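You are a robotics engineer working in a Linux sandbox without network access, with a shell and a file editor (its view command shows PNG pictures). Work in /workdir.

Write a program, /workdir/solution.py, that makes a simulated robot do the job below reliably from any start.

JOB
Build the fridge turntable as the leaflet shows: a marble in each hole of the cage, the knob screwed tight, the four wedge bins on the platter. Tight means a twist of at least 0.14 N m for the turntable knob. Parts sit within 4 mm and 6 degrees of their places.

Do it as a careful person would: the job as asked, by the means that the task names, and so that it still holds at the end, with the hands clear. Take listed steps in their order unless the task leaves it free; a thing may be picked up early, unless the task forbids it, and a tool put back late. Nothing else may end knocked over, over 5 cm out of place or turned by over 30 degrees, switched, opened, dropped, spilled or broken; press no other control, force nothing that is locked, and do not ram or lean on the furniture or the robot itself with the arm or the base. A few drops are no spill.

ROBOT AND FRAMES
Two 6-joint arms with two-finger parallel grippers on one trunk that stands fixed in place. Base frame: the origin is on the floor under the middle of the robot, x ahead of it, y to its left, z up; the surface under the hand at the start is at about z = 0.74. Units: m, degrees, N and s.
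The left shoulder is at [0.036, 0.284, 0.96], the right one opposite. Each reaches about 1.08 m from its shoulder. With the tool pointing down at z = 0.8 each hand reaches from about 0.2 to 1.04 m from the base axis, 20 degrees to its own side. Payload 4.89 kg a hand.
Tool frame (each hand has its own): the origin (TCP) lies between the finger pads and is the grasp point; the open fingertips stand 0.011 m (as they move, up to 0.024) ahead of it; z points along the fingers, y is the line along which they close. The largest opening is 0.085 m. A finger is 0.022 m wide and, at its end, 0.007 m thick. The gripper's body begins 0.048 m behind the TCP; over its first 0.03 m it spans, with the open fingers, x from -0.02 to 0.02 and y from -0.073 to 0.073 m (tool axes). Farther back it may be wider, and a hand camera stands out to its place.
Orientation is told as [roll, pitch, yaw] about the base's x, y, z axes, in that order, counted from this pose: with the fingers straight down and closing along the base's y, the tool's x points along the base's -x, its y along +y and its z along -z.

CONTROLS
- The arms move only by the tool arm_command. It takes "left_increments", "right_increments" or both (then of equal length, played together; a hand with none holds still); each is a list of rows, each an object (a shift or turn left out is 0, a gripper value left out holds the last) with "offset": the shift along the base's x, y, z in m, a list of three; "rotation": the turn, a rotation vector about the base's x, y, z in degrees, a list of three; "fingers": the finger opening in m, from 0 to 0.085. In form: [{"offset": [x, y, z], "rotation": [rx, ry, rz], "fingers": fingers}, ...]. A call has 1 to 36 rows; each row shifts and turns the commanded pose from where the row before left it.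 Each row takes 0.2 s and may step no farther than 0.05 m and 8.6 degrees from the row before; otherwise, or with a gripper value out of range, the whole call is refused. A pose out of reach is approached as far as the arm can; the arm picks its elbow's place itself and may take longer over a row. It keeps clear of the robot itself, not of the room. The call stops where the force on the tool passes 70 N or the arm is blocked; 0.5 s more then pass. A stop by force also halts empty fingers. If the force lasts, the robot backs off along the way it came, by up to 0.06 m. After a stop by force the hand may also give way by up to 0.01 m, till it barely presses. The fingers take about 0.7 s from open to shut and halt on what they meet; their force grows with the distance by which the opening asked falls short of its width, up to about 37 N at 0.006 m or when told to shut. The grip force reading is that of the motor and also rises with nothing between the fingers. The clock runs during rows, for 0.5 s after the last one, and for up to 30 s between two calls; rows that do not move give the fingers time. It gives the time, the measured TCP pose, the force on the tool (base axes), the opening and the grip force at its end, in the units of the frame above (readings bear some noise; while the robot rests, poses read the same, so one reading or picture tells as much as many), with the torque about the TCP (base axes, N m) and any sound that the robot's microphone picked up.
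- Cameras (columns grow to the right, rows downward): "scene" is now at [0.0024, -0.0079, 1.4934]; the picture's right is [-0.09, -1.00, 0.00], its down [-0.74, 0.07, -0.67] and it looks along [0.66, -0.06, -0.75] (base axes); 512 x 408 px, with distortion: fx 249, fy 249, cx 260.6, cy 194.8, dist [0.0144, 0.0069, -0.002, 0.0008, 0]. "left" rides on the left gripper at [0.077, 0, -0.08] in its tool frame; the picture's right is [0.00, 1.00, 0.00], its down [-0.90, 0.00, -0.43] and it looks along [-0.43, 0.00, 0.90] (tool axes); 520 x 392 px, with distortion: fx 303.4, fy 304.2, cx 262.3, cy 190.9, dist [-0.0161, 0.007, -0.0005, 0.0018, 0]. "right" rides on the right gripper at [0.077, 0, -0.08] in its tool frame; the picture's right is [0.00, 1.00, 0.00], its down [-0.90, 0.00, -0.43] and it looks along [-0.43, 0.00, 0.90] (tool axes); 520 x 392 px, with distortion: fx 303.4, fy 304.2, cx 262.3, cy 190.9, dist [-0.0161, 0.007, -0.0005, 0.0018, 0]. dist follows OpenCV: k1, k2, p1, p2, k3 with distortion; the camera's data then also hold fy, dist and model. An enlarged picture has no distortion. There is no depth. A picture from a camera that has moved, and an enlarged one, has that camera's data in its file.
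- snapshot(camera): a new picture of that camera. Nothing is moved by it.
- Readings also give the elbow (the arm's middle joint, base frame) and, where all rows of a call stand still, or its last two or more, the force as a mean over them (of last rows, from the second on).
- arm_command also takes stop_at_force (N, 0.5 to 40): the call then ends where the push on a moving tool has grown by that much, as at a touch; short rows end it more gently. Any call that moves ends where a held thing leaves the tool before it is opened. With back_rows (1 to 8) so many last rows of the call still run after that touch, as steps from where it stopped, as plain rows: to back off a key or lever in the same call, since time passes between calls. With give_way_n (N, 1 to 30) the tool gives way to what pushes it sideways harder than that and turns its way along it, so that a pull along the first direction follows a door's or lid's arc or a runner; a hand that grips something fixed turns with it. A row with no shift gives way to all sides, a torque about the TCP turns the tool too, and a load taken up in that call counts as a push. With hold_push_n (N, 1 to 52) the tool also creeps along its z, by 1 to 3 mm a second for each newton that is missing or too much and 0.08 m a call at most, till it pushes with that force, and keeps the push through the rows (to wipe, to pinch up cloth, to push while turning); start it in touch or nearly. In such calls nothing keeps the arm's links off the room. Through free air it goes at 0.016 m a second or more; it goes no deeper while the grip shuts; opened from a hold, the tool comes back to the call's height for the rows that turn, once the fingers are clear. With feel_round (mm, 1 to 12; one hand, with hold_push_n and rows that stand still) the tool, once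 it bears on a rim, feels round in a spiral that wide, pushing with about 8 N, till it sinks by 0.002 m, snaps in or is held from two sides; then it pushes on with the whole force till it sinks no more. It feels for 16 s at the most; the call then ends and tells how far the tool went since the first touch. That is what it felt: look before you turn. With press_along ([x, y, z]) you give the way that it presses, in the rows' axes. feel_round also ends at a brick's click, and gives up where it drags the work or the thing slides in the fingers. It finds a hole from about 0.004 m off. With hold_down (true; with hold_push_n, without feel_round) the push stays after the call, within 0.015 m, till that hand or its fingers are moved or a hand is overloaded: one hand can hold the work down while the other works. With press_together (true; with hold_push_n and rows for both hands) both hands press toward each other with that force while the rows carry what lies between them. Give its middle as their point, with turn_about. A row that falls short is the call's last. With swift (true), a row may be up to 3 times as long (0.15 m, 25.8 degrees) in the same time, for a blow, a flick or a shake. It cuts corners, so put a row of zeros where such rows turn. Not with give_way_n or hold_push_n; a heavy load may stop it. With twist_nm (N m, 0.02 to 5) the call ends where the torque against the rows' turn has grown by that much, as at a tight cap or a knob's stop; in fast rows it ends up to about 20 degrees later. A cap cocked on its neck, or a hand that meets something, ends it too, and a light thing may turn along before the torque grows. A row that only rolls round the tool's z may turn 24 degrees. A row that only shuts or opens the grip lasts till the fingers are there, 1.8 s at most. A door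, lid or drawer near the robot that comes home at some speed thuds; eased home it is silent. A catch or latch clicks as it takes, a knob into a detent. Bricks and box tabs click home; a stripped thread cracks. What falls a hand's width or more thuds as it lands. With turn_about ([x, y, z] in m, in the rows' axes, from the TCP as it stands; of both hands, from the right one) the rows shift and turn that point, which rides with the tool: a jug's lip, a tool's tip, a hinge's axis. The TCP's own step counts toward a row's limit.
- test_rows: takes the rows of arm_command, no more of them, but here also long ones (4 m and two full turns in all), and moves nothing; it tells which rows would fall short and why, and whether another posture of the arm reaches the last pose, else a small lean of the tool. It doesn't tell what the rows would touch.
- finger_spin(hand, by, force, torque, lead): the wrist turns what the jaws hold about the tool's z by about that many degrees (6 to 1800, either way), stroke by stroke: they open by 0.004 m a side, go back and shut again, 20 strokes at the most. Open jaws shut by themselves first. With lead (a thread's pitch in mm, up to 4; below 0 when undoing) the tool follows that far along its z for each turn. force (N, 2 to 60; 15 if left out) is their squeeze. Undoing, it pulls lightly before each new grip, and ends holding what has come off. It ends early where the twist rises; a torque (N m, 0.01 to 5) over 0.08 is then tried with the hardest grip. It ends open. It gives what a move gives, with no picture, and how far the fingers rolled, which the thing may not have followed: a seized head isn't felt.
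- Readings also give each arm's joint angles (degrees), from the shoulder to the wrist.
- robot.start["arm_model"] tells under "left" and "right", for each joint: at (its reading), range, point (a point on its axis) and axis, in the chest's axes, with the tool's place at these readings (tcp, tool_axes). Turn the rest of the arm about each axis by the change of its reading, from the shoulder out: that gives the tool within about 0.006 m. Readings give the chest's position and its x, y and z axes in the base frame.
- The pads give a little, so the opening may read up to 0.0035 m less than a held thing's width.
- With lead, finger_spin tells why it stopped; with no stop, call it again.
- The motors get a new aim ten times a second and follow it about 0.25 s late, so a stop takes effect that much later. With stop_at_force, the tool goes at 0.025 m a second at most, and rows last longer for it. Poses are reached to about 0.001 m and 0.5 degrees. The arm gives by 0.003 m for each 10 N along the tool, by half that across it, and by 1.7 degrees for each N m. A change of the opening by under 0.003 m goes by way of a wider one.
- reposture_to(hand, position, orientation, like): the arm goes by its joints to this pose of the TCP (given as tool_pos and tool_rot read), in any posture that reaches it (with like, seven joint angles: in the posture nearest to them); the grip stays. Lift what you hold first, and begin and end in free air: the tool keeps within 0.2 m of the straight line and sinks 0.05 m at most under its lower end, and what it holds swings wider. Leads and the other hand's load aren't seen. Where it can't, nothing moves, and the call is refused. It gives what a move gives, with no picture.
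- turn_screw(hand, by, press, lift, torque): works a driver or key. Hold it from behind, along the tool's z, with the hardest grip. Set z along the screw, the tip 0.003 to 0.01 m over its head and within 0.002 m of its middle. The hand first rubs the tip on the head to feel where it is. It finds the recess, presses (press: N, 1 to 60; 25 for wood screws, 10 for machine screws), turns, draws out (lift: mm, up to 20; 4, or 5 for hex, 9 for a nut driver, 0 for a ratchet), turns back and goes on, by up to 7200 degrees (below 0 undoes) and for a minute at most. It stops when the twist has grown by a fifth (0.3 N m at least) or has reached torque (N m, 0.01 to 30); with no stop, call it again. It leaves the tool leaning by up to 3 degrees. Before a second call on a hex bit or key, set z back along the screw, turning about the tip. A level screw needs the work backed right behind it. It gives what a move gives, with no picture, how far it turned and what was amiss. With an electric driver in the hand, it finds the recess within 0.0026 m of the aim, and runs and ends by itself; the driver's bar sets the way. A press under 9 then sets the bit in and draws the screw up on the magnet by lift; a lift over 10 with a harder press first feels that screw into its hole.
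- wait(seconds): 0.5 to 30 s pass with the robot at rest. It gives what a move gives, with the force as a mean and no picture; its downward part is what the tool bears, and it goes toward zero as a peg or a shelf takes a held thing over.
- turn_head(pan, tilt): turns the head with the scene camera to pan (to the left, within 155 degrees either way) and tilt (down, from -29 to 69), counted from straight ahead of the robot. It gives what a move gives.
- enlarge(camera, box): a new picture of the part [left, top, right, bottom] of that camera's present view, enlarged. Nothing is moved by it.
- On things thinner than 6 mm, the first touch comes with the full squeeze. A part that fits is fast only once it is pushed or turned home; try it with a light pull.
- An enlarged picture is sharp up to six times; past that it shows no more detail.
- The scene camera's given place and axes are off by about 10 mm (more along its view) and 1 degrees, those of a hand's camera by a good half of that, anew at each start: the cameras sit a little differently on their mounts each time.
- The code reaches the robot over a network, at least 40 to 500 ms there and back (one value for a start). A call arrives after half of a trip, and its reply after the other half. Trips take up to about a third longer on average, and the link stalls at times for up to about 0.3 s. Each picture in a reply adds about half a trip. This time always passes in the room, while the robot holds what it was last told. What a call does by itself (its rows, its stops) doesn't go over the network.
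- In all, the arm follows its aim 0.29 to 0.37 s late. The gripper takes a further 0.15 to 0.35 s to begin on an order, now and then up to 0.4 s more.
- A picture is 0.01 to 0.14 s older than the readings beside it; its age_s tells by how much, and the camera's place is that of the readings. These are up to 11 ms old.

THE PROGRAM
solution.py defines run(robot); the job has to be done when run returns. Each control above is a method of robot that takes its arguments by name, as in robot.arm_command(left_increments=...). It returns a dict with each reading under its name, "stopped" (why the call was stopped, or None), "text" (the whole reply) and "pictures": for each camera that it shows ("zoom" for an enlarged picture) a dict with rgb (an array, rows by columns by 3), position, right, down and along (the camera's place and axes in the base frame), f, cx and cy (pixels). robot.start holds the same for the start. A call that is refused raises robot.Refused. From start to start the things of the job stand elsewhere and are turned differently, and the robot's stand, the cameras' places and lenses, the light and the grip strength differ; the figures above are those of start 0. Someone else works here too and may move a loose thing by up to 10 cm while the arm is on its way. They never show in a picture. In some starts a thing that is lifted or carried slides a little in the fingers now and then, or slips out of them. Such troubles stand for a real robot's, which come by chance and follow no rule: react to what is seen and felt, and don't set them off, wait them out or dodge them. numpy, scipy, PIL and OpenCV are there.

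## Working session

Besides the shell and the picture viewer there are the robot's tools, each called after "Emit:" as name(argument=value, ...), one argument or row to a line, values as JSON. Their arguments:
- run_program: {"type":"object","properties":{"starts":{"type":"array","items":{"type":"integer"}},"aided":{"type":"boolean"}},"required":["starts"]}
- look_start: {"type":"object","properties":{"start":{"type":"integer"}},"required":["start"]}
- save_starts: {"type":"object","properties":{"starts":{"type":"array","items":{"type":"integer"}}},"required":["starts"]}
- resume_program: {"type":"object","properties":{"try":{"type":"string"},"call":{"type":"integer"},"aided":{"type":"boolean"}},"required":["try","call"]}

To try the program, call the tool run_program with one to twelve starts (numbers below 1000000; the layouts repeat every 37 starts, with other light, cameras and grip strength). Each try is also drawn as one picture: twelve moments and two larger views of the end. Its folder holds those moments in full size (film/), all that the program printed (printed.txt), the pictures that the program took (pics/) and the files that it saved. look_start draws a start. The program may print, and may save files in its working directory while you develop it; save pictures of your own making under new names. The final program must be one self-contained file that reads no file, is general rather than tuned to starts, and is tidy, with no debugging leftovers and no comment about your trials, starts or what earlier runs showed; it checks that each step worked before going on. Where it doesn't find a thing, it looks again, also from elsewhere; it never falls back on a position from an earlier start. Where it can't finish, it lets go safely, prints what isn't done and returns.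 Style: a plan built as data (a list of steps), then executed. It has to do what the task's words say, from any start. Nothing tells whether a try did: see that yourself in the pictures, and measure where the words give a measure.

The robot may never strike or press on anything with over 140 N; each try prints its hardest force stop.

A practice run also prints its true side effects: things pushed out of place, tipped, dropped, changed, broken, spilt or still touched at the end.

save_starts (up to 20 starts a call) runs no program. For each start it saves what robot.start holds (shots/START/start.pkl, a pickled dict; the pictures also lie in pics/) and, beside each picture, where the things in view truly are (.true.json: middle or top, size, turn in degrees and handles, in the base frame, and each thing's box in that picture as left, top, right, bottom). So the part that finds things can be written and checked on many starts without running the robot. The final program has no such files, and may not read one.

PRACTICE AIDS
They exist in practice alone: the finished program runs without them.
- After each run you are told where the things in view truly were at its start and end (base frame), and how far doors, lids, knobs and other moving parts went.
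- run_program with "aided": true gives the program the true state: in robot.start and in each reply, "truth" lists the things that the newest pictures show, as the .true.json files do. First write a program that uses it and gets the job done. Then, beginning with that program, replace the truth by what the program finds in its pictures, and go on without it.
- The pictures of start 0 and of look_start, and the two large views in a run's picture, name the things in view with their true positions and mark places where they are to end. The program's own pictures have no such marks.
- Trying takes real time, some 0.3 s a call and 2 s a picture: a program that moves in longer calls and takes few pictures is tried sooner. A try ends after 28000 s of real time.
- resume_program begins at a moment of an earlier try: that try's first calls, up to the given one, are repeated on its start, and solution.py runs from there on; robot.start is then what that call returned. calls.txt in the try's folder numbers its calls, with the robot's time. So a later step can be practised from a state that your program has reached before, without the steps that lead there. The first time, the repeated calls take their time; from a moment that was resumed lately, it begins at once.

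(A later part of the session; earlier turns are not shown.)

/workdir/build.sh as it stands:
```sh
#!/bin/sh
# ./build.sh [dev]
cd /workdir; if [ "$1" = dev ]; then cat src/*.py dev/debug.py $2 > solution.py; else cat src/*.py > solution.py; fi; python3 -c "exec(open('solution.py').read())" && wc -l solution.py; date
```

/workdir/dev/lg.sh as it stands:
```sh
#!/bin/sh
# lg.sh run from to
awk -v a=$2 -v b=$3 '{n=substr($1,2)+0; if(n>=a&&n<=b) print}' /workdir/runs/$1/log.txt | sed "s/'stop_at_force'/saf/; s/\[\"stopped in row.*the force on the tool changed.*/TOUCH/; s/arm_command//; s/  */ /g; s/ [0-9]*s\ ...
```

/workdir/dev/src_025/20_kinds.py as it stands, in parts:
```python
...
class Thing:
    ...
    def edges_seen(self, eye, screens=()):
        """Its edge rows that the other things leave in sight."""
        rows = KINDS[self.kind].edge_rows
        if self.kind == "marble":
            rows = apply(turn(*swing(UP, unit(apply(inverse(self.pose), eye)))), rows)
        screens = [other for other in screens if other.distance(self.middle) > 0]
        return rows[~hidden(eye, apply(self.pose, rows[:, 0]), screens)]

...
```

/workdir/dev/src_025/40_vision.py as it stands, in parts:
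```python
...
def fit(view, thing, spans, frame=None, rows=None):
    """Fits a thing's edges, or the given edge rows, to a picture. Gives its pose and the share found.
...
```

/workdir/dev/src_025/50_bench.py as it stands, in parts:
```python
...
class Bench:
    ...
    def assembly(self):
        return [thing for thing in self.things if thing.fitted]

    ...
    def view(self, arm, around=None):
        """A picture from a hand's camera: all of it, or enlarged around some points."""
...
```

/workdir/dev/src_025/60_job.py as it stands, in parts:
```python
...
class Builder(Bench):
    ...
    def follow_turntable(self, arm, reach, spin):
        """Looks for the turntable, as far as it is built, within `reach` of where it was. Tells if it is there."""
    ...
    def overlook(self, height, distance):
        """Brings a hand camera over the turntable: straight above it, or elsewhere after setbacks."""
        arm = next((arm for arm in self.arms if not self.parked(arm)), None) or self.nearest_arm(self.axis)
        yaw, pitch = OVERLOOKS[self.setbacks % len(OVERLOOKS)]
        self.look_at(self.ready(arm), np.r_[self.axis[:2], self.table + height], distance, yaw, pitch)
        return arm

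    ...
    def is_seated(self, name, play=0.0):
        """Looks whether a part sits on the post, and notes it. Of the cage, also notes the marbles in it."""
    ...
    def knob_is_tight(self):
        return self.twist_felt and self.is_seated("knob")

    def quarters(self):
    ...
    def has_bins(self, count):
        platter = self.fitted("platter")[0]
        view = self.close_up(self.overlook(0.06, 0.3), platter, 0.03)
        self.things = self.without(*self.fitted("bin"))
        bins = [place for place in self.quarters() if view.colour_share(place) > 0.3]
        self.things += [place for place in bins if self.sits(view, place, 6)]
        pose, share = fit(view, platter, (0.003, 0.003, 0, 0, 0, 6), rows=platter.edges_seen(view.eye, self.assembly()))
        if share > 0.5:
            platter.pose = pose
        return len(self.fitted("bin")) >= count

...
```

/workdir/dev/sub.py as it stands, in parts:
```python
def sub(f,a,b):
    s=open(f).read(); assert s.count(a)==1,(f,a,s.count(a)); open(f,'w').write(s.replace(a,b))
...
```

```bash
cd /workdir && cat > /tmp/e.py <<'EOF'
exec(open('/workdir/dev/sub.py').read())
sub('60_job.py','''        return self.twist_felt and self.is_seated("knob")
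''','''        """Also takes up the platter's pose anew, as the last twist may turn it."""
        return (self.twist_felt and self.follow_turntable(self.overlook(0.02, 0.3), 0.006, 45)
                and self.is_seated("knob"))
''')
sub('60_job.py','''pose, share = fit(view, platter, (0.003, 0.003, 0, 0, 0, 6), rows=platter.edges_seen(view.eye, self.assembly()))''',
'''rows = platter.edges_seen(view.eye, self.assembly())
        pose, share = fit(view, platter, (0.003, 0.003, 0, 0, 0, 6 if bins else 45), rows=rows)''')
EOF
cat dev/sub.py; python3 /tmp/e.py; python3 dev/mkresume.py 023_start80 "spacer on the post" 1 && ./build.sh dev dev/res.py
```

```text
def sub(f,a,b):
    s=open(f).read(); assert s.count(a)==1,(f,a,s.count(a)); open(f,'w').write(s.replace(a,b))
def between(f,a,b,new):
    s=open(f).read(); assert s.count(a)==1,(f,a,s.count(a)); i=s.index(a); j=s.index(b,i+1) if b else len(s); open(f,'w').write(s[:i]+new+s[j:])
step begins after call [308 641s] ## 
1909 solution.py
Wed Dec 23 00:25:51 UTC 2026Traceback (most recent call last):
  File "/tmp/e.py", line 2, in <module>
    sub('60_job.py','''        return self.twist_felt and self.is_seated("knob")
    ~~~^^^^^^^^^^^^^^^^^^^^^^^^^^^^^^^^^^^^^^^^^^^^^^^^^^^^^^^^^^^^^^^^^^^^^^^^^
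    ''','''        """Also takes up the platter's pose anew, as the last twist may turn it."""
    ^^^^^^^^^^^^^^^^^^^^^^^^^^^^^^^^^^^^^^^^^^^^^^^^^^^^^^^^^^^^^^^^^^^^^^^^^^^^^^^^^^^^^^^^^^
            return (self.twist_felt and self.follow_turntable(self.overlook(0.02, 0.3), 0.006, 45)
            ^^^^^^^^^^^^^^^^^^^^^^^^^^^^^^^^^^^^^^^^^^^^^^^^^^^^^^^^^^^^^^^^^^^^^^^^^^^^^^^^^^^^^^
                    and self.is_seated("knob"))
                    ^^^^^^^^^^^^^^^^^^^^^^^^^^^
    ''')
    ^^^^
  File "<string>", line 2, in sub
FileNotFoundError: [Errno 2] No such file or directory: '60_job.py'
```

```bash
cd /workdir/src && python3 /tmp/e.py; cd ..; ./build.sh dev dev/res.py
```

```text
1912 solution.py
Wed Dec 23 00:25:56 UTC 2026
```

Emit:
resume_program(
  try="023_start80",
  call=323,
  aided=true,
)

```text
start 80: the program ran to its end; ended at 873 s after 103 calls; force stops 0; side effects: none; picture: runs/026_start80/film.png
truly, at the start (base frame, m): turntable base middle [0.556, -0.002, 0.792], turned -83.0 degrees; marble cage middle [0.616, -0.191, 0.749], turned -91.0 degrees; marble middle [0.86, 0.095, 0.75], turned 73.0 degrees; marble middle [0.774, -0.106, 0.75], turned -179.0 degrees; marble middle [0.726, 0.084, 0.759], turned -121.0 degrees; marble middle [0.688, 0.026, 0.75], turned 22.0 degrees; marble middle [0.789, -0.014, 0.759], turned -166.0 degrees; marble middle [0.731, -0.079, 0.75], turned -140.0 degrees; marble middle [0.819, -0.108, 0.75], turned -115.0 degrees; marble middle [0.832, -0.211, 0.75], turned 23.0 degrees; turntable platter middle [0.547, 0.267, 0.765], turned -163.0 degrees; spacer middle [0.78, -0.159, 0.746], turned 77.0 degrees; wedge bin middle [0.48, -0.367, 0.767], turned -59.0 degrees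; wedge bin middle [0.666, -0.346, 0.767], turned -103.0 degrees; wedge bin middle [0.833, 0.226, 0.767], turned 157.0 degrees; wedge bin middle [0.779, 0.379, 0.767], turned -112.0 degrees
truly, at the end (base frame, m): turntable base middle [0.518, -0.002, 0.792], turned -83.0 degrees; turntable platter middle [0.517, -0.002, 0.795], turned 172.0 degrees; spacer middle [0.517, -0.002, 0.826], turned -48.0 degrees; wedge bin middle [0.48, -0.367, 0.767], turned -59.0 degrees; wedge bin middle [0.666, -0.346, 0.767], turned -103.0 degrees; wedge bin middle [0.833, 0.226, 0.767], turned 157.0 degrees; wedge bin middle [0.779, 0.379, 0.767], turned -112.0 degrees; turntable knob middle [0.837, -0.302, 0.755], turned 12.0 degrees
[3] setback: the spacer is no longer where it was seen | pics 41 cpu 29
```

```bash
cd /workdir && dev/lg.sh 026_start80 0 200 170 | grep -v "things pic" | head -60; python3 dev/mkresume.py 023_start77 "spacer on the post" 1 && ./build.sh dev dev/res.py
```

```text
[3] ## setback: the spacer is no longer where it was seen
[6] fit#1 is_seated/sits spacer q 0.30 at [556.6 -1. 826. ] moved [0.1 0.4 0. ] tilt 0.0 yaw 0.0 col 0.05 ERR [-98.4 10. 80. ] tt 180
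[6] fit#2 is_seated/sits spacer q 1.00 at [556.5 -2.2 840.6] moved [-0.1 -1.2 14.6] tilt 0.0 yaw 0.0 col 0.00 ERR [-98.5 8.8 94.6] tt 180
[9] fit#3 find_turntable/follow_turntable base q 0.74 at [556.1 -2.3 791.5] moved [-0.3 -0.8 0. ] tilt 0.0 yaw 0.1 col 1.00 ERR [ 0.1 -0.3 -0.5] tt 0
[12] fit#4 find_turntable/follow_turntable base q 0.91 at [556.3 -2.3 791.5] moved [ 0.1 -0. 0. ] tilt 0.0 yaw 0.1 col 1.00 ERR [ 0.3 -0.3 -0.5] tt 0
[15] fit#5 is_seated/sits spacer q 0.30 at [557.6 -1.9 826. ] moved [1.3 0.3 0. ] tilt 0.0 yaw 0.0 col 0.01 ERR [-97.4 9.1 80. ] tt 180
[15] fit#6 is_seated/sits spacer q 1.00 at [556.5 -2.4 840.5] moved [-1.1 -0.5 14.5] tilt 0.0 yaw 0.0 col 0.00 ERR [-98.5 8.6 94.5] tt 180
[18] patches spacer pic 6 [[664.0, -19.0]]
[26] patches spacer pic 8 []
[29] patches spacer pic 14 [[282.0, -231.0], [661.0, -17.0], [525.0, -7.0], [552.0, 124.0]]
[32] patches spacer pic 15 [[666.0, -17.0], [429.0, 16.0]]
[43] SIL#11 spacer q 0.73 at [665. -11.2 747.6] tilt 84.9 yaw 76.7 ERR [10. -0.2 1.6] tt 180 yaw -49.0
[46] fit#15 straddle/follow_turntable base q 0.85 at [556.4 -2.2 791.5] moved [0.1 0. 0. ] tilt 0.0 yaw 0.1 col 1.00 ERR [ 0.4 -0.2 -0.5] tt 0
[51] right {saf: 25} [0.5158, -0.0027, 0.8197] [-0.2, -0.8, 28.1] F [11.4, -2.5, 0.3] Tz 0.03 w 0.0304 []
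[55] fit#16 find_turntable/follow_turntable base q 0.68 at [517.5 -2.2 791.5] moved [-39. 0. 0.] tilt 0.0 yaw 3.2 col 1.00 ERR [-0.5 -0.2 -0.5] tt 0
[58] fit#17 find_turntable/follow_turntable base q 0.91 at [517.2 -2.3 791.5] moved [-0.3 -0.1 0. ] tilt 0.0 yaw 3.2 col 1.00 ERR [-0.8 -0.3 -0.5] tt 0
[62] fit#19 locate/measure spacer q 0.98 at [655.3 -10.7 746. ] moved [ 1.3 -0.7 0. ] tilt 0.0 yaw 0.0 col 0.97 ERR [ 0.3 0.3 -0. ] tt 180
[62] patches spacer pic 23 [[654.0, -11.0]]
[72] SIL#20 spacer q 0.98 at [655. -10.8 745.2] tilt 3.6 yaw 162.4 ERR [ 0. 0.2 -0.8] tt 180 yaw -49.0
[83] fit#26 fetch/inspect board q 1.00 at [761.7 45.7 744.5] moved [ 7.7 -2.3 0. ] tilt 0.0 yaw 6.4 col 1.00 ERR [-0.3 -0.3 0.5] tt 0 yawerr -89.6
[84] fit#27 inspect/measure spacer q 0.79 at [655.3 -11.1 746. ] moved [1.3 0.9 0. ] tilt 0.0 yaw 0.0 col 0.99 ERR [ 0.3 -0.1 -0. ] tt 180
[84] take right spacer [655.3 -11.1 746. ] lean 0 posture 0.611 -24 open 0.044 gap 13.9
[87] fit#28 take/measure spacer q 1.00 at [655.4 -11.3 746. ] moved [ 0.1 -0.2 0. ] tilt 0.0 yaw 0.0 col 0.61 ERR [ 0.4 -0.3 -0. ] tt 180
[89] right {saf: 4.0} [0.6556, -0.0107, 0.7653] [-0.3, 0.1, 0.1] F [0.0, -0.1, -0.7] Tz -0.01 w 0.0445 []
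[90] taken w 0.028
[93] fit#29 carry/check_hold spacer q 1.00 at [517.2 -1.7 863.7] moved [-0.1 0.3 0.2] tilt 1.0 yaw 0.0 col 1.00 ERR [ 0.2 -0.7 0.7] tt 180
[94] fit#30 carry/follow_turntable base q 0.85 at [517.1 -2.3 791.5] moved [-0.1 -0.1 0. ] tilt 0.0 yaw 3.3 col 0.98 ERR [-0.9 -0.3 -0.5] tt 0
[97] right {saf: 5} [0.5177, -0.002, 0.8456] [-0.2, 1.0, 0.1] F [0.9, -0.3, 0.8] Tz 0.01 w 0.0277 TOUCH
[102] fit#31 is_seated/sits spacer q 0.93 at [516.9 -2. 826. ] moved [-0.2 0.3 0. ] tilt 0.0 yaw 0.0 col 0.81 ERR [-0.1 0. -0. ] tt 180
[102] fit#32 is_seated/sits spacer q 0.95 at [516.9 -2. 826.2] moved [ 0. -0. 0.2] tilt 0.0 yaw 0.0 col 0.81 ERR [-0.1 -0. 0.2] tt 180
[102] ## done: spacer on the post
step begins after call [367 784s] ## 
1912 solution.py
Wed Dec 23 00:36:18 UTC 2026
```

Emit:
resume_program(
  try="023_start77",
  call=382,
  aided=true,
)

```text
start 77: the program ran to its end; ended at 1065 s after 102 calls; force stops 0; side effects: none; picture: runs/027_start77/film.png
truly, at the start (base frame, m): turntable base middle [0.545, -0.063, 0.792], turned 155.0 degrees; marble cage middle [0.654, -0.308, 0.749], turned -82.0 degrees; marble middle [0.823, -0.232, 0.75], turned 41.0 degrees; marble middle [0.832, -0.282, 0.75], turned -153.0 degrees; marble middle [0.768, -0.317, 0.75], turned -142.0 degrees; marble middle [0.819, 0.051, 0.75], turned 133.0 degrees; marble middle [0.922, -0.217, 0.75], turned -96.0 degrees; marble middle [0.926, -0.175, 0.75], turned -137.0 degrees; marble middle [0.733, -0.13, 0.75], turned -172.0 degrees; marble middle [0.845, -0.352, 0.75], turned -48.0 degrees; turntable platter middle [0.623, 0.224, 0.765], turned 102.0 degrees; spacer middle [0.911, -0.272, 0.746], turned -86.0 degrees; wedge bin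 middle [0.635, -0.476, 0.767], turned -116.0 degrees; wedge bin middle [0.82, -0.52, 0.767], turned 12.0 degrees; wedge bin middle [0.954, 0.076, 0.767], turned 20.0 degrees; wedge bin middle [0.911, 0.29, 0.767], turned -164.0 degrees
truly, at the end (base frame, m): turntable base middle [0.545, -0.063, 0.792], turned 155.0 degrees; turntable platter middle [0.545, -0.064, 0.795], turned 75.0 degrees; spacer middle [0.544, -0.064, 0.826], turned -37.0 degrees; wedge bin middle [0.635, -0.476, 0.767], turned -116.0 degrees; wedge bin middle [0.82, -0.52, 0.767], turned 12.0 degrees; wedge bin middle [0.954, 0.076, 0.767], turned 20.0 degrees; wedge bin middle [0.911, 0.29, 0.767], turned -164.0 degrees; turntable knob middle [0.872, -0.209, 0.755], turned -93.0 degrees
[3] setback: the spacer is no longer where it was seen | pics 39 cpu 51
```

```bash
cd /workdir && dev/lg.sh 027_start77 0 200 170 | grep -E "take|SIL|##|TOUCH" | head -30; python3 dev/mkresume.py 022_start74 "knob on the thread" 3 && ./build.sh dev dev/res.py
```

```text
[3] ## setback: the spacer is no longer where it was seen
[39] SIL#10 spacer q 0.84 at [ 612.6 -104.1 779. ] tilt 4.2 yaw -147.3 ERR [ 0.6 -0.1 -1. ] tt 0 yaw -53.0
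[39] take left spacer [ 612.6 -104.1 779. ] lean 12 posture 0.712 -13 open 0.044 gap -6.1
[45] taken w 0.027
[47] left {saf: 4.0} [0.7235, 0.0602, 0.7739] [3.3, 14.3, -19.3] F [-0.3, 0.7, 0.4] Tz 0.0 w 0.0271 TOUCH
[69] SIL#18 spacer q 0.95 at [721.1 61.3 744.6] tilt 3.1 yaw 75.2 ERR [ 0.1 -0.7 -1.4] tt 0 yaw -23.0
[81] take left spacer [720.9 61.6 746. ] lean 0 posture 0.641 -6 open 0.044 gap 30.0
[84] fit#25 take/measure spacer q 1.00 at [721. 61.5 746. ] moved [ 0.1 -0.1 0. ] tilt 0.0 yaw 0.0 col 0.99 ERR [ 0. -0.5 -0. ] tt 0
[88] taken w 0.027
[95] left {saf: 5} [0.545, -0.064, 0.8557] [0.2, 1.3, -39.2] F [0.5, 0.7, -0.2] Tz 0.02 w 0.027 TOUCH
[96] left {saf: 5} [0.5456, -0.0645, 0.8451] [0.0, 1.5, -39.2] F [-0.8, -0.5, 0.8] Tz 0.01 w 0.027 TOUCH
[101] ## done: spacer on the post
step begins after call [342 649s] ## 
1912 solution.py
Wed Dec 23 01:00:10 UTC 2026
```

Emit:
resume_program(
  try="022_start74",
  call=372,
  aided=true,
)

```text
start 74: the program ran to its end; ended at 1218 s after 190 calls; force stops 0; side effects: none; picture: runs/028_start74/film.png
truly, at the start (base frame, m): turntable base middle [0.727, -0.074, 0.792], turned -90.0 degrees; marble cage middle [0.676, -0.291, 0.749], turned -95.0 degrees; marble middle [1.023, 0.205, 0.75], turned -157.0 degrees; marble middle [0.976, -0.042, 0.75], turned 139.0 degrees; marble middle [0.804, -0.262, 0.75], turned 46.0 degrees; marble middle [0.558, -0.118, 0.75], turned 40.0 degrees; marble middle [0.815, -0.215, 0.75], turned -147.0 degrees; marble middle [0.876, -0.268, 0.75], turned -19.0 degrees; marble middle [0.818, -0.33, 0.75], turned -11.0 degrees; marble middle [0.873, -0.055, 0.759], turned -13.0 degrees; turntable platter middle [0.692, 0.177, 0.765], turned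 108.0 degrees; spacer middle [0.929, -0.276, 0.746], turned -154.0 degrees; wedge bin middle [0.475, -0.395, 0.767], turned 114.0 degrees; wedge bin middle [0.825, -0.471, 0.767], turned -159.0 degrees; wedge bin middle [0.979, 0.096, 0.767], turned -95.0 degrees; wedge bin middle [0.935, 0.286, 0.767], turned -87.0 degrees
truly, at the end (base frame, m): turntable base middle [0.738, -0.037, 0.792], turned -80.0 degrees; marble cage middle [0.739, -0.037, 0.759], turned -80.0 degrees; marble middle [0.795, -0.028, 0.76], turned -106.0 degrees; marble middle [0.773, 0.009, 0.76], turned 17.0 degrees; marble middle [0.73, 0.019, 0.76], turned 35.0 degrees; marble middle [0.693, -0.003, 0.76], turned 10.0 degrees; marble middle [0.704, -0.085, 0.76], turned -99.0 degrees; marble middle [0.747, -0.096, 0.76], turned 76.0 degrees; marble middle [0.682, -0.046, 0.76], turned -9.0 degrees; marble middle [0.786, -0.072, 0.76], turned 116.0 degrees; turntable platter middle [0.738, -0.037, 0.795], turned 89.0 degrees; spacer middle [0.738, -0.037, 0.826], turned -133.0 degrees; wedge bin middle [0.475, -0.395, 0.767], turned 114.0 degrees; wedge bin middle [0.79, -0.092, 0.801], turned -91.0 degrees; wedge bin middle [0.979, 0.096, 0.767], turned -95.0 degrees; wedge bin middle [0.993, 0.296, 0.767], turned -90.0 degrees
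[3] setback: the knob is no longer where it was seen | [36] setback: the knob is no longer where it was seen | pics 67 cpu 70
```

```bash
cd /workdir; dev/lg.sh 028_start74 0 200 200 | grep -E "take|SIL|##|TOUCH|saf: 25|follow" | head -50; grep -E "wedge|things pic" runs/022_start74/log.txt | tail -3 | cut -c1-200;  dev/lg.sh 028_start74 0 200 200 | grep "things pic"
```

```text
[3] ## setback: the knob is no longer where it was seen
[9] fit#3 find_turntable/follow_turntable base q 0.66 at [726.9 -73.8 791.3] moved [1. 0.1 0. ] tilt 0.0 yaw -0.0 col 0.98 ERR [-0.1 0.2 -0.7] tt 0
[12] fit#4 find_turntable/follow_turntable base q 0.84 at [727.1 -73.8 791.3] moved [ 0.3 -0. 0. ] tilt 0.0 yaw -0.0 col 1.00 ERR [ 0.1 0.2 -0.7] tt 0
[36] ## setback: the knob is no longer where it was seen
[42] fit#13 find_turntable/follow_turntable base q 0.59 at [728.2 -73.6 791.3] moved [1.1 0.3 0. ] tilt 0.0 yaw -0.1 col 1.00 ERR [ 1.2 0.4 -0.7] tt 0
[45] fit#14 find_turntable/follow_turntable base q 0.92 at [727.2 -73.5 791.3] moved [-0.9 0. 0. ] tilt 0.0 yaw -0.0 col 0.98 ERR [ 0.2 0.5 -0.7] tt 0
[61] SIL#18 knob q 0.83 at [ 621. -140.1 757.5] tilt 93.0 yaw -123.1 
[64] fit#22 straddle/follow_turntable base q 0.92 at [727.4 -73.9 791.3] moved [ 0.1 -0.4 0. ] tilt 0.0 yaw -0.1 col 0.91 ERR [ 0.4 0.1 -0.7] tt 0
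[68] right {saf: 25} [0.7397, -0.0352, 0.8191] [-0.6, 0.3, 16.9] F [-0.9, -11.1, 0.6] Tz 0.02 w 0.0306 []
[72] fit#23 find_turntable/follow_turntable base q 0.65 at [740.3 -35.7 791.3] moved [13. 38.2 0. ] tilt 0.0 yaw 5.0 col 1.00 ERR [ 2.3 1.3 -0.7] tt 0
[75] fit#24 find_turntable/follow_turntable base q 0.92 at [738.8 -35.9 791.3] moved [-1.6 -0.2 0. ] tilt 0.0 yaw 5.0 col 0.98 ERR [ 0.8 1.1 -0.7] tt 0
[88] SIL#26 knob q 0.90 at [ 620.8 -139.9 757.7] tilt 92.9 yaw 41.7 
[88] take right knob [ 616.7 -138.4 757.7] lean 45 posture 0.433 -42 open 0.052 gap 8.0
[92] taken w 0.037
[94] right {saf: 4.0} [0.5793, -0.162, 0.7695] [16.6, 46.8, -36.2] F [0.1, 1.0, 0.6] Tz -0.02 w 0.0367 TOUCH
[99] fit#30 find_turntable/follow_turntable base q 0.57 at [740.8 -35.7 791.3] moved [2. 0.2 0. ] tilt 0.0 yaw 4.9 col 0.98 ERR [ 2.8 1.3 -0.7] tt 0
[102] fit#31 find_turntable/follow_turntable base q 0.91 at [738.8 -36. 791.3] moved [-1.9 -0.3 0. ] tilt 0.0 yaw 5.0 col 0.96 ERR [ 0.8 1. -0.7] tt 0
[116] SIL#34 knob q 0.94 at [ 569.9 -149.4 753. ] tilt 1.9 yaw -31.0 
[128] take right knob [ 569.5 -149.6 762.3] lean 0 posture 0.464 -0 open 0.052 gap 30.0
[131] fit#41 take/measure knob q 0.97 at [ 569.3 -149.6 754.8] moved [-0.2 -0. 0. ] tilt 0.0 yaw 3.8 col 0.98 
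[134] taken w 0.036
[139] fit#43 carry/follow_turntable base q 0.81 at [738.6 -35.8 791.3] moved [-0.2 0.2 0. ] tilt 0.0 yaw 5.0 col 0.90 ERR [ 0.6 1.2 -0.7] tt 0
[145] right {saf: 3} [0.7398, -0.0365, 0.8761] [0.1, 0.4, 164.5] F [0.5, -0.3, -0.3] Tz 0.01 w 0.0356 TOUCH
[151] ## done: knob on the thread
[154] fit#46 straddle/follow_turntable base q 0.91 at [738.8 -37.1 791.3] moved [ 0.2 -1.3 0. ] tilt 0.0 yaw 4.9 col 0.83 ERR [ 0.8 -0.1 -0.7] tt 0
[165] fit#47 knob_is_tight/follow_turntable base q 0.93 at [738.6 -37.1 791.3] moved [-0.2 0. 0. ] tilt 0.0 yaw 4.9 col 0.82 ERR [ 0.6 -0.1 -0.7] tt 0
[168] ## done: knob screwed tight
[172] take right bin [ 824.9 -471.8 767.6] lean 0 posture 0.650 -8 open 0.02 gap 30.0
[175] fit#52 take/measure bin q 0.89 at [ 825. -472. 767.4] moved [ 0.1 -0.2 -0.2] tilt 0.0 yaw -159.2 col 0.88 ERR [ 0. -1. 0.4] tt 0 yawerr -0.2
[178] taken w 0.004
[184] right {saf: 4.0} [0.8082, -0.1116, 0.8294] [-0.2, -0.3, 43.6] F [-0.2, -0.4, 0.3] Tz 0.02 w 0.0043 TOUCH
[189] ## done: bin 1 on the platter
[513 913s]   things pic 180 lea(1112,-202) boa(878,-100) bin(972,94) bin(984,292) bin(826,-472) bin(474,-396)
[528 930s]   things pic 185 lea(1112,-202) boa(878,-100) bin(972,94) bin(984,292) bin(826,-472) bin(474,-396)
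[546 961s]   things pic 191 lea(1112,-202) boa(876,-100) bin(972,94) bin(984,292) bin(826,-472) bin(474,-396) kno(618,-140)
[3] things pic 1 lea(1112,-202) boa(882,-98) bin(928,284) bin(474,-396) bin(826,-474) bin(978,94)
[18] things pic 6 lea(1112,-202) boa(882,-98) bin(928,284) bin(474,-396) bin(826,-474) bin(978,94)
[26] things pic 8 lea(1112,-202) boa(876,-98) bin(972,94) bin(984,292) bin(826,-472) bin(474,-396) kno(618,-140)
[33] things pic 15 lea(1112,-202) boa(878,-98) bin(972,94) bin(984,292) bin(826,-472) bin(474,-396) kno(618,-140)
[36] things pic 21 lea(1112,-202) boa(878,-98) bin(972,94) bin(984,292) bin(826,-472) bin(474,-396)
[51] things pic 26 lea(1112,-202) boa(878,-98) bin(972,94) bin(984,292) bin(826,-472) bin(474,-396)
[78] things pic 34 lea(1112,-202) boa(878,-98) bin(972,94) bin(984,292) bin(826,-472) bin(474,-396)
[105] things pic 41 lea(1112,-202) boa(878,-98) bin(972,94) bin(984,292) bin(826,-472) bin(474,-396) kno(570,-150)
[124] things pic 48 lea(1112,-202) boa(878,-98) bin(972,94) bin(984,292) bin(826,-472) bin(474,-396) kno(566,-148)
[127] things pic 54 lea(1112,-202) boa(878,-98) bin(972,94) bin(984,292) bin(826,-472) bin(474,-396) kno(568,-150)
[171] things pic 63 lea(1112,-202) boa(878,-98) bin(972,94) bin(984,292) bin(474,-396) bin(824,-472)
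```

```bash
cd /workdir && ./build.sh dev && cp -r src dev/src_029
```

```text
1902 solution.py
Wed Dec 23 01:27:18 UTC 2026
```

Emit:
run_program(
  starts=[12,13,14,15,16,17,18,19,20,21,22,23],
)

```text
start 12: the program ran to its end; ended at 1209 s after 491 calls; force stops 0; side effects: none; picture: runs/029_start12/film.png
truly, at the start (base frame, m): turntable base middle [0.446, 0.114, 0.792], turned 81.0 degrees; marble cage middle [0.57, -0.1, 0.749], turned -90.0 degrees; marble middle [0.751, -0.098, 0.75], turned 60.0 degrees; marble middle [0.628, 0.076, 0.75], turned 6.0 degrees; marble middle [0.452, -0.079, 0.75], turned 16.0 degrees; marble middle [0.825, 0.062, 0.75], turned -55.0 degrees; marble middle [0.742, 0.159, 0.759], turned 164.0 degrees; marble middle [0.82, -0.11, 0.75], turned -132.0 degrees; marble middle [0.686, -0.167, 0.75], turned 85.0 degrees; marble middle [0.695, -0.078, 0.75], turned 60.0 degrees; turntable platter middle [0.494, 0.387, 0.765], turned -94.0 degrees; spacer middle [0.637, 0.141, 0.746], turned 109.0 degrees; wedge bin middle [0.413, -0.258, 0.767], turned -177.0 degrees; wedge bin middle [0.719, -0.294, 0.767], turned 124.0 degrees; wedge bin middle [0.766, 0.289, 0.767], turned -70.0 degrees; wedge bin middle [0.923, 0.331, 0.767], turned 49.0 degrees
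truly, at the end (base frame, m): turntable platter middle [0.445, 0.114, 0.795], turned -135.0 degrees; spacer middle [0.445, 0.114, 0.826], turned 94.0 degrees; wedge bin middle [0.523, 0.115, 0.801], turned -43.0 degrees; wedge bin middle [0.446, 0.038, 0.801], turned -134.0 degrees; wedge bin middle [0.367, 0.112, 0.801], turned 136.0 degrees; wedge bin middle [0.446, 0.191, 0.801], turned 45.0 degrees; turntable knob middle [0.446, 0.114, 0.848], turned -111.0 degrees; chilli jar middle [0.553, -0.891, 0.779], turned -113.0 degrees
 | pics 131 cpu 193

start 13: the program ran to its end; ended at 1199 s after 516 calls; force stops 0; side effects: none; picture: runs/029_start13/film.png
truly, at the start (base frame, m): turntable base middle [0.735, -0.05, 0.792], turned -90.0 degrees; marble cage middle [0.671, -0.261, 0.749], turned -97.0 degrees; marble middle [0.875, -0.161, 0.75], turned -176.0 degrees; marble middle [0.855, -0.229, 0.75], turned -23.0 degrees; marble middle [0.609, -0.12, 0.75], turned 153.0 degrees; marble middle [0.969, -0.182, 0.75], turned 84.0 degrees; marble middle [0.796, -0.312, 0.75], turned -34.0 degrees; marble middle [0.965, 0.217, 0.75], turned 157.0 degrees; marble middle [0.98, -0.008, 0.75], turned 156.0 degrees; marble middle [0.914, -0.262, 0.75], turned -129.0 degrees; turntable platter middle [0.645, 0.214, 0.765], turned 125.0 degrees; spacer middle [0.81, -0.168, 0.746], turned -101.0 degrees; wedge bin middle [0.572, -0.418, 0.767], turned 94.0 degrees; wedge bin middle [0.921, -0.414, 0.767], turned 14.0 degrees; wedge bin middle [0.93, 0.126, 0.767], turned -102.0 degrees; wedge bin middle [0.91, 0.325, 0.767], turned 16.0 degrees
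truly, at the end (base frame, m): turntable platter middle [0.736, -0.05, 0.795], turned 107.0 degrees; spacer middle [0.735, -0.05, 0.826], turned -85.0 degrees; wedge bin middle [0.7, -0.116, 0.801], turned -163.0 degrees; wedge bin middle [0.803, -0.087, 0.801], turned -74.0 degrees; wedge bin middle [0.666, -0.013, 0.801], turned 108.0 degrees; wedge bin middle [0.771, 0.018, 0.801], turned 18.0 degrees; turntable knob middle [0.735, -0.05, 0.848], turned -125.0 degrees
[394] setback: the bin slipped out of the right hand | pics 147 cpu 165

start 14: the program ran to its end; ended at 1137 s after 484 calls; force stops 0; side effects: none; picture: runs/029_start14/film.png
truly, at the start (base frame, m): turntable base middle [0.562, -0.072, 0.792], turned -93.0 degrees; marble cage middle [0.584, -0.308, 0.749], turned -88.0 degrees; marble middle [0.389, -0.21, 0.75], turned 42.0 degrees; marble middle [0.814, -0.266, 0.75], turned 119.0 degrees; marble middle [0.702, -0.217, 0.75], turned 122.0 degrees; marble middle [0.739, -0.158, 0.759], turned -59.0 degrees; marble middle [0.715, 0.063, 0.75], turned 100.0 degrees; marble middle [0.823, -0.122, 0.75], turned -158.0 degrees; marble middle [0.752, -0.342, 0.75], turned 58.0 degrees; marble middle [0.703, -0.269, 0.75], turned 128.0 degrees; turntable platter middle [0.554, 0.247, 0.765], turned 136.0 degrees; spacer middle [0.829, -0.202, 0.746], turned 111.0 degrees; wedge bin middle [0.404, -0.422, 0.767], turned 165.0 degrees; wedge bin middle [0.715, -0.493, 0.767], turned -165.0 degrees; wedge bin middle [0.807, 0.096, 0.767], turned -69.0 degrees; wedge bin middle [0.823, 0.258, 0.767], turned 9.0 degrees
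truly, at the end (base frame, m): turntable platter middle [0.562, -0.072, 0.795], turned 106.0 degrees; spacer middle [0.562, -0.073, 0.826], turned 126.0 degrees; wedge bin middle [0.527, -0.141, 0.801], turned -164.0 degrees; wedge bin middle [0.629, -0.109, 0.801], turned -74.0 degrees; wedge bin middle [0.6, -0.005, 0.801], turned 16.0 degrees; wedge bin middle [0.496, -0.035, 0.801], turned 106.0 degrees; turntable knob middle [0.562, -0.072, 0.848], turned -11.0 degrees
 | pics 131 cpu 183

start 15: the program ran to its end; ended at 1376 s after 511 calls; force stops 0; side effects: none; picture: runs/029_start15/film.png
truly, at the start (base frame, m): turntable base middle [0.579, 0.095, 0.792], turned -91.0 degrees; marble cage middle [0.49, -0.109, 0.749], turned -91.0 degrees; marble middle [0.711, 0.137, 0.759], turned 2.0 degrees; marble middle [0.835, 0.127, 0.75], turned -67.0 degrees; marble middle [0.686, -0.025, 0.75], turned 108.0 degrees; marble middle [0.64, -0.101, 0.75], turned 26.0 degrees; marble middle [0.448, 0.135, 0.75], turned 41.0 degrees; marble middle [0.397, 0.062, 0.75], turned 95.0 degrees; marble middle [0.698, -0.101, 0.75], turned 65.0 degrees; marble middle [0.863, 0.245, 0.75], turned 67.0 degrees; turntable platter middle [0.55, 0.366, 0.765], turned 57.0 degrees; spacer middle [0.736, -0.017, 0.746], turned 2.0 degrees; wedge bin middle [0.503, -0.276, 0.767], turned 160.0 degrees; wedge bin middle [0.659, -0.268, 0.767], turned -80.0 degrees; wedge bin middle [0.778, 0.269, 0.767], turned -89.0 degrees; wedge bin middle [0.931, 0.412, 0.767], turned 122.0 degrees
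truly, at the end (base frame, m): turntable platter middle [0.579, 0.096, 0.795], turned 25.0 degrees; spacer middle [0.579, 0.096, 0.826], turned 3.0 degrees; wedge bin middle [0.555, 0.024, 0.801], turned -154.0 degrees; wedge bin middle [0.651, 0.07, 0.801], turned -65.0 degrees; wedge bin middle [0.506, 0.121, 0.801], turned 116.0 degrees; wedge bin middle [0.603, 0.17, 0.801], turned 25.0 degrees; turntable knob middle [0.578, 0.096, 0.848], turned 42.0 degrees; chilli jar middle [0.553, -0.891, 0.779], turned -113.0 degrees
[462] setback: the bin is no longer where it was seen | pics 147 cpu 185

start 16: the program ran to its end; ended at 925 s after 541 calls; force stops 0; side effects: none; picture: runs/029_start16/film.png
truly, at the start (base frame, m): turntable base middle [0.585, -0.1, 0.792], turned -90.0 degrees; marble cage middle [0.554, -0.303, 0.749], turned -28.0 degrees; marble middle [0.727, -0.154, 0.756], turned 61.0 degrees; marble middle [0.736, -0.211, 0.75], turned -85.0 degrees; marble middle [0.801, -0.303, 0.75], turned -116.0 degrees; marble middle [0.752, -0.313, 0.75], turned -161.0 degrees; marble middle [0.847, 0.153, 0.75], turned -38.0 degrees; marble middle [0.808, -0.246, 0.75], turned -126.0 degrees; marble middle [0.756, -0.26, 0.75], turned -150.0 degrees; turntable platter middle [0.547, 0.138, 0.765], turned 106.0 degrees; spacer middle [0.608, -0.524, 0.746], turned 123.0 degrees; wedge bin middle [0.479, -0.49, 0.767], turned 69.0 degrees; wedge bin middle [0.743, -0.48, 0.767], turned 172.0 degrees; wedge bin middle [0.764, 0.06, 0.767], turned -97.0 degrees; wedge bin middle [0.653, 0.36, 0.767], turned 100.0 degrees; turntable knob middle [0.406, -0.108, 0.755], turned 74.0 degrees
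truly, at the end (base frame, m): turntable base middle [0.585, -0.1, 0.792], turned -90.0 degrees; marble cage middle [0.585, -0.101, 0.759], turned -15.0 degrees; marble middle [0.637, -0.072, 0.76], turned -125.0 degrees; turntable platter middle [0.547, 0.138, 0.765], turned 106.0 degrees; spacer middle [0.608, -0.524, 0.746], turned 123.0 degrees; wedge bin middle [0.479, -0.49, 0.767], turned 69.0 degrees; wedge bin middle [0.743, -0.48, 0.767], turned 172.0 degrees; wedge bin middle [0.764, 0.06, 0.767], turned -97.0 degrees; wedge bin middle [0.653, 0.36, 0.767], turned 100.0 degrees; turntable knob middle [0.406, -0.108, 0.755], turned 74.0 degrees
[218] setback: no hand can get at the marble | [250] setback: no hand can get at the marble | [306] setback: no hand can get at the marble | [337] setback: no hand can get at the marble | [393] setback: no hand can get at the marble | [424] setback: no hand can get at the marble | [455] setback: no hand can get at the marble | [486] setback: no hand can get at the marble | [517] setback: no hand can get at the marble | [541] Not done: marble 8 in the cage; room for the platter; platter on the marbles; spacer on the post; knob on the | pics 230 cpu 178

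start 17: the program ran to its end; ended at 1241 s after 508 calls; force stops 0; side effects: none; picture: runs/029_start17/film.png
truly, at the start (base frame, m): turntable base middle [0.684, 0.125, 0.792], turned -78.0 degrees; marble cage middle [0.68, -0.087, 0.749], turned -89.0 degrees; marble middle [0.933, 0.139, 0.75], turned 140.0 degrees; marble middle [0.87, -0.062, 0.75], turned 62.0 degrees; marble middle [0.849, -0.155, 0.75], turned 9.0 degrees; marble middle [0.924, -0.06, 0.75], turned -65.0 degrees; marble middle [0.93, -0.001, 0.75], turned -6.0 degrees; marble middle [0.883, -0.01, 0.75], turned 88.0 degrees; marble middle [0.919, -0.137, 0.75], turned 95.0 degrees; marble middle [0.496, -0.022, 0.75], turned 124.0 degrees; turntable platter middle [0.548, 0.403, 0.765], turned 80.0 degrees; spacer middle [0.814, -0.035, 0.746], turned -105.0 degrees; wedge bin middle [0.487, -0.206, 0.767], turned -145.0 degrees; wedge bin middle [0.742, -0.253, 0.767], turned -117.0 degrees; wedge bin middle [0.888, 0.265, 0.767], turned -91.0 degrees; wedge bin middle [0.819, 0.46, 0.767], turned -179.0 degrees
truly, at the end (base frame, m): turntable platter middle [0.684, 0.125, 0.795], turned 48.0 degrees; spacer middle [0.684, 0.125, 0.826], turned -91.0 degrees; wedge bin middle [0.761, 0.132, 0.801], turned -42.0 degrees; wedge bin middle [0.689, 0.047, 0.801], turned -133.0 degrees; wedge bin middle [0.607, 0.121, 0.801], turned 139.0 degrees; wedge bin middle [0.678, 0.2, 0.801], turned 48.0 degrees; turntable knob middle [0.684, 0.125, 0.848], turned 80.0 degrees
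 | pics 133 cpu 165

start 18: the program ran to its end; ended at 1234 s after 510 calls; force stops 0; side effects: none; picture: runs/029_start18/film.png
truly, at the start (base frame, m): turntable base middle [0.683, -0.104, 0.792], turned -88.0 degrees; marble cage middle [0.684, -0.289, 0.749], turned -94.0 degrees; marble middle [0.871, -0.218, 0.75], turned -124.0 degrees; marble middle [0.815, -0.252, 0.75], turned 131.0 degrees; marble middle [0.816, -0.204, 0.75], turned 145.0 degrees; marble middle [0.443, -0.219, 0.75], turned -104.0 degrees; marble middle [0.731, -0.019, 0.75], turned -115.0 degrees; marble middle [0.898, 0.178, 0.75], turned -82.0 degrees; marble middle [0.926, -0.09, 0.75], turned -38.0 degrees; marble middle [0.874, -0.113, 0.759], turned 82.0 degrees; turntable platter middle [0.672, 0.154, 0.765], turned -80.0 degrees; spacer middle [0.553, -0.066, 0.746], turned 174.0 degrees; wedge bin middle [0.628, -0.46, 0.767], turned -114.0 degrees; wedge bin middle [0.761, -0.44, 0.767], turned -91.0 degrees; wedge bin middle [0.883, 0.088, 0.767], turned -85.0 degrees; wedge bin middle [0.908, 0.286, 0.767], turned -39.0 degrees
truly, at the end (base frame, m): turntable platter middle [0.682, -0.104, 0.795], turned -111.0 degrees; spacer middle [0.682, -0.104, 0.826], turned 171.0 degrees; wedge bin middle [0.713, -0.176, 0.801], turned -111.0 degrees; wedge bin middle [0.753, -0.074, 0.801], turned -21.0 degrees; wedge bin middle [0.61, -0.135, 0.801], turned 159.0 degrees; wedge bin middle [0.651, -0.034, 0.801], turned 69.0 degrees; turntable knob middle [0.682, -0.104, 0.848], turned -19.0 degrees
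 | pics 134 cpu 171

start 19: the program ran to its end; ended at 1422 s after 618 calls; force stops 0; side effects: none; picture: runs/029_start19/film.png
truly, at the start (base frame, m): turntable base middle [0.735, 0.05, 0.792], turned -90.0 degrees; marble cage middle [0.72, -0.15, 0.749], turned -90.0 degrees; marble middle [0.838, -0.065, 0.75], turned 14.0 degrees; marble middle [0.843, -0.149, 0.75], turned -137.0 degrees; marble middle [0.593, 0.074, 0.75], turned -145.0 degrees; marble middle [0.891, -0.171, 0.75], turned 28.0 degrees; marble middle [0.959, -0.205, 0.75], turned 131.0 degrees; marble middle [0.771, -0.052, 0.75], turned 53.0 degrees; marble middle [0.963, -0.09, 0.75], turned -161.0 degrees; marble middle [0.911, -0.057, 0.75], turned 52.0 degrees; turntable platter middle [0.587, 0.301, 0.765], turned 98.0 degrees; spacer middle [0.943, -0.309, 0.746], turned 56.0 degrees; wedge bin middle [0.644, -0.329, 0.767], turned 109.0 degrees; wedge bin middle [0.848, -0.288, 0.767], turned -90.0 degrees; wedge bin middle [0.979, 0.229, 0.767], turned -81.0 degrees; wedge bin middle [0.938, 0.412, 0.767], turned 159.0 degrees
truly, at the end (base frame, m): turntable platter middle [0.735, 0.05, 0.795], turned 75.0 degrees; spacer middle [0.735, 0.05, 0.826], turned 87.0 degrees; wedge bin middle [0.773, -0.017, 0.801], turned -105.0 degrees; wedge bin middle [0.668, 0.01, 0.801], turned 165.0 degrees; wedge bin middle [0.694, 0.115, 0.801], turned 76.0 degrees; wedge bin middle [0.801, 0.089, 0.801], turned -15.0 degrees; turntable knob middle [0.734, 0.049, 0.848], turned -47.0 degrees
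[420] setback: the bin lies askew in the fingers | [514] setback: the bin does not go down into its quarter | [550] setback: the bin is no longer where it was seen | pics 181 cpu 195

start 20: the program ran to its end; ended at 1423 s after 551 calls; force stops 0; side effects: none; picture: runs/029_start20/film.png
truly, at the start (base frame, m): turntable base middle [0.6, 0.107, 0.792], turned -103.0 degrees; marble cage middle [0.546, -0.175, 0.749], turned -54.0 degrees; marble middle [0.803, 0.073, 0.759], turned -78.0 degrees; marble middle [0.705, -0.025, 0.75], turned -3.0 degrees; marble middle [0.826, -0.04, 0.75], turned 55.0 degrees; marble middle [0.771, -0.031, 0.75], turned -69.0 degrees; marble middle [0.746, 0.177, 0.759], turned -175.0 degrees; marble middle [0.551, -0.037, 0.75], turned -63.0 degrees; marble middle [0.867, 0.037, 0.75], turned -59.0 degrees; marble middle [0.693, -0.102, 0.75], turned 156.0 degrees; turntable platter middle [0.592, 0.388, 0.765], turned -134.0 degrees; spacer middle [0.811, -0.172, 0.746], turned 66.0 degrees; wedge bin middle [0.619, -0.367, 0.767], turned -176.0 degrees; wedge bin middle [0.758, -0.312, 0.767], turned -1.0 degrees; wedge bin middle [0.867, 0.316, 0.767], turned 63.0 degrees; wedge bin middle [0.921, 0.461, 0.767], turned 3.0 degrees
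truly, at the end (base frame, m): turntable platter middle [0.6, 0.106, 0.795], turned -174.0 degrees; spacer middle [0.6, 0.106, 0.826], turned 87.0 degrees; wedge bin middle [0.66, 0.056, 0.801], turned -84.0 degrees; wedge bin middle [0.648, 0.166, 0.801], turned 6.0 degrees; wedge bin middle [0.539, 0.154, 0.801], turned 95.0 degrees; wedge bin middle [0.551, 0.046, 0.801], turned -174.0 degrees; turntable knob middle [0.6, 0.106, 0.848], turned 64.0 degrees
[55] setback: the cage slipped out of the right hand | [452] setback: the bin is no longer where it was seen | pics 167 cpu 212

start 21: the program ran to its end; ended at 1249 s after 491 calls; force stops 0; side effects: none; picture: runs/029_start21/film.png
truly, at the start (base frame, m): turntable base middle [0.631, -0.064, 0.792], turned -86.0 degrees; marble cage middle [0.567, -0.265, 0.749], turned -93.0 degrees; marble middle [0.811, -0.201, 0.75], turned -133.0 degrees; marble middle [0.754, 0.102, 0.75], turned 31.0 degrees; marble middle [0.745, -0.218, 0.75], turned -119.0 degrees; marble middle [0.744, -0.131, 0.75], turned 34.0 degrees; marble middle [0.901, -0.1, 0.75], turned 118.0 degrees; marble middle [0.439, -0.082, 0.75], turned 171.0 degrees; marble middle [0.703, -0.188, 0.75], turned 5.0 degrees; marble middle [0.87, -0.346, 0.75], turned -55.0 degrees; turntable platter middle [0.489, 0.174, 0.765], turned -177.0 degrees; spacer middle [0.878, -0.014, 0.746], turned 11.0 degrees; wedge bin middle [0.592, -0.427, 0.767], turned 65.0 degrees; wedge bin middle [0.763, -0.315, 0.767], turned -79.0 degrees; wedge bin middle [0.901, 0.153, 0.767], turned -140.0 degrees; wedge bin middle [0.766, 0.357, 0.767], turned 70.0 degrees
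truly, at the end (base frame, m): turntable platter middle [0.631, -0.064, 0.795], turned 166.0 degrees; spacer middle [0.631, -0.064, 0.826], turned -4.0 degrees; wedge bin middle [0.67, -0.131, 0.801], turned -105.0 degrees; wedge bin middle [0.698, -0.024, 0.801], turned -15.0 degrees; wedge bin middle [0.565, -0.104, 0.801], turned 166.0 degrees; wedge bin middle [0.592, 0.003, 0.801], turned 76.0 degrees; turntable knob middle [0.631, -0.065, 0.848], turned 171.0 degrees
 | pics 131 cpu 177

start 22: the program ran to its end; ended at 1158 s after 484 calls; force stops 0; side effects: none; picture: runs/029_start22/film.png
truly, at the start (base frame, m): turntable base middle [0.572, -0.027, 0.792], turned 177.0 degrees; marble cage middle [0.579, -0.253, 0.749], turned -173.0 degrees; marble middle [0.988, 0.118, 0.75], turned -51.0 degrees; marble middle [0.722, 0.081, 0.75], turned -64.0 degrees; marble middle [0.874, -0.158, 0.75], turned 108.0 degrees; marble middle [0.713, -0.141, 0.75], turned 49.0 degrees; marble middle [0.697, 0.286, 0.75], turned 111.0 degrees; marble middle [0.851, -0.208, 0.75], turned -125.0 degrees; marble middle [0.757, -0.31, 0.75], turned 40.0 degrees; marble middle [0.702, -0.206, 0.75], turned 13.0 degrees; turntable platter middle [0.498, 0.224, 0.765], turned 21.0 degrees; spacer middle [0.757, -0.228, 0.746], turned 158.0 degrees; wedge bin middle [0.597, -0.427, 0.767], turned 104.0 degrees; wedge bin middle [0.767, -0.416, 0.767], turned 137.0 degrees; wedge bin middle [0.835, 0.162, 0.767], turned -99.0 degrees; wedge bin middle [0.905, 0.343, 0.767], turned -6.0 degrees
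truly, at the end (base frame, m): turntable platter middle [0.572, -0.026, 0.795], turned -6.0 degrees; spacer middle [0.572, -0.026, 0.826], turned 166.0 degrees; wedge bin middle [0.619, -0.087, 0.801], turned -96.0 degrees; wedge bin middle [0.51, -0.075, 0.801], turned 174.0 degrees; wedge bin middle [0.631, 0.021, 0.801], turned -6.0 degrees; wedge bin middle [0.522, 0.033, 0.801], turned 83.0 degrees; turntable knob middle [0.572, -0.027, 0.848], turned -71.0 degrees
 | pics 131 cpu 183

start 23: the program ran to its end; ended at 1123 s after 470 calls; force stops 0; side effects: none; picture: runs/029_start23/film.png
truly, at the start (base frame, m): turntable base middle [0.735, -0.1, 0.792], turned -90.0 degrees; marble cage middle [0.61, -0.312, 0.749], turned -75.0 degrees; marble middle [0.802, 0.006, 0.75], turned -117.0 degrees; marble middle [0.869, -0.089, 0.759], turned 37.0 degrees; marble middle [0.932, -0.191, 0.75], turned -70.0 degrees; marble middle [0.779, -0.22, 0.75], turned 103.0 degrees; marble middle [0.839, -0.3, 0.75], turned -110.0 degrees; marble middle [0.617, -0.103, 0.75], turned 42.0 degrees; marble middle [0.89, -0.388, 0.75], turned 152.0 degrees; marble middle [0.951, -0.413, 0.75], turned -136.0 degrees; turntable platter middle [0.655, 0.154, 0.765], turned -50.0 degrees; spacer middle [0.835, -0.244, 0.746], turned 166.0 degrees; wedge bin middle [0.532, -0.547, 0.767], turned -122.0 degrees; wedge bin middle [0.794, -0.431, 0.767], turned -96.0 degrees; wedge bin middle [0.931, 0.105, 0.767], turned -105.0 degrees; wedge bin middle [0.926, 0.379, 0.767], turned 84.0 degrees
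truly, at the end (base frame, m): turntable platter middle [0.735, -0.1, 0.795], turned -61.0 degrees; spacer middle [0.734, -0.101, 0.826], turned -180.0 degrees; wedge bin middle [0.808, -0.122, 0.801], turned -62.0 degrees; wedge bin middle [0.713, -0.173, 0.801], turned -151.0 degrees; wedge bin middle [0.661, -0.076, 0.801], turned 118.0 degrees; wedge bin middle [0.756, -0.027, 0.801], turned 29.0 degrees; turntable knob middle [0.735, -0.1, 0.848], turned 34.0 degrees
 | pics 131 cpu 166
```

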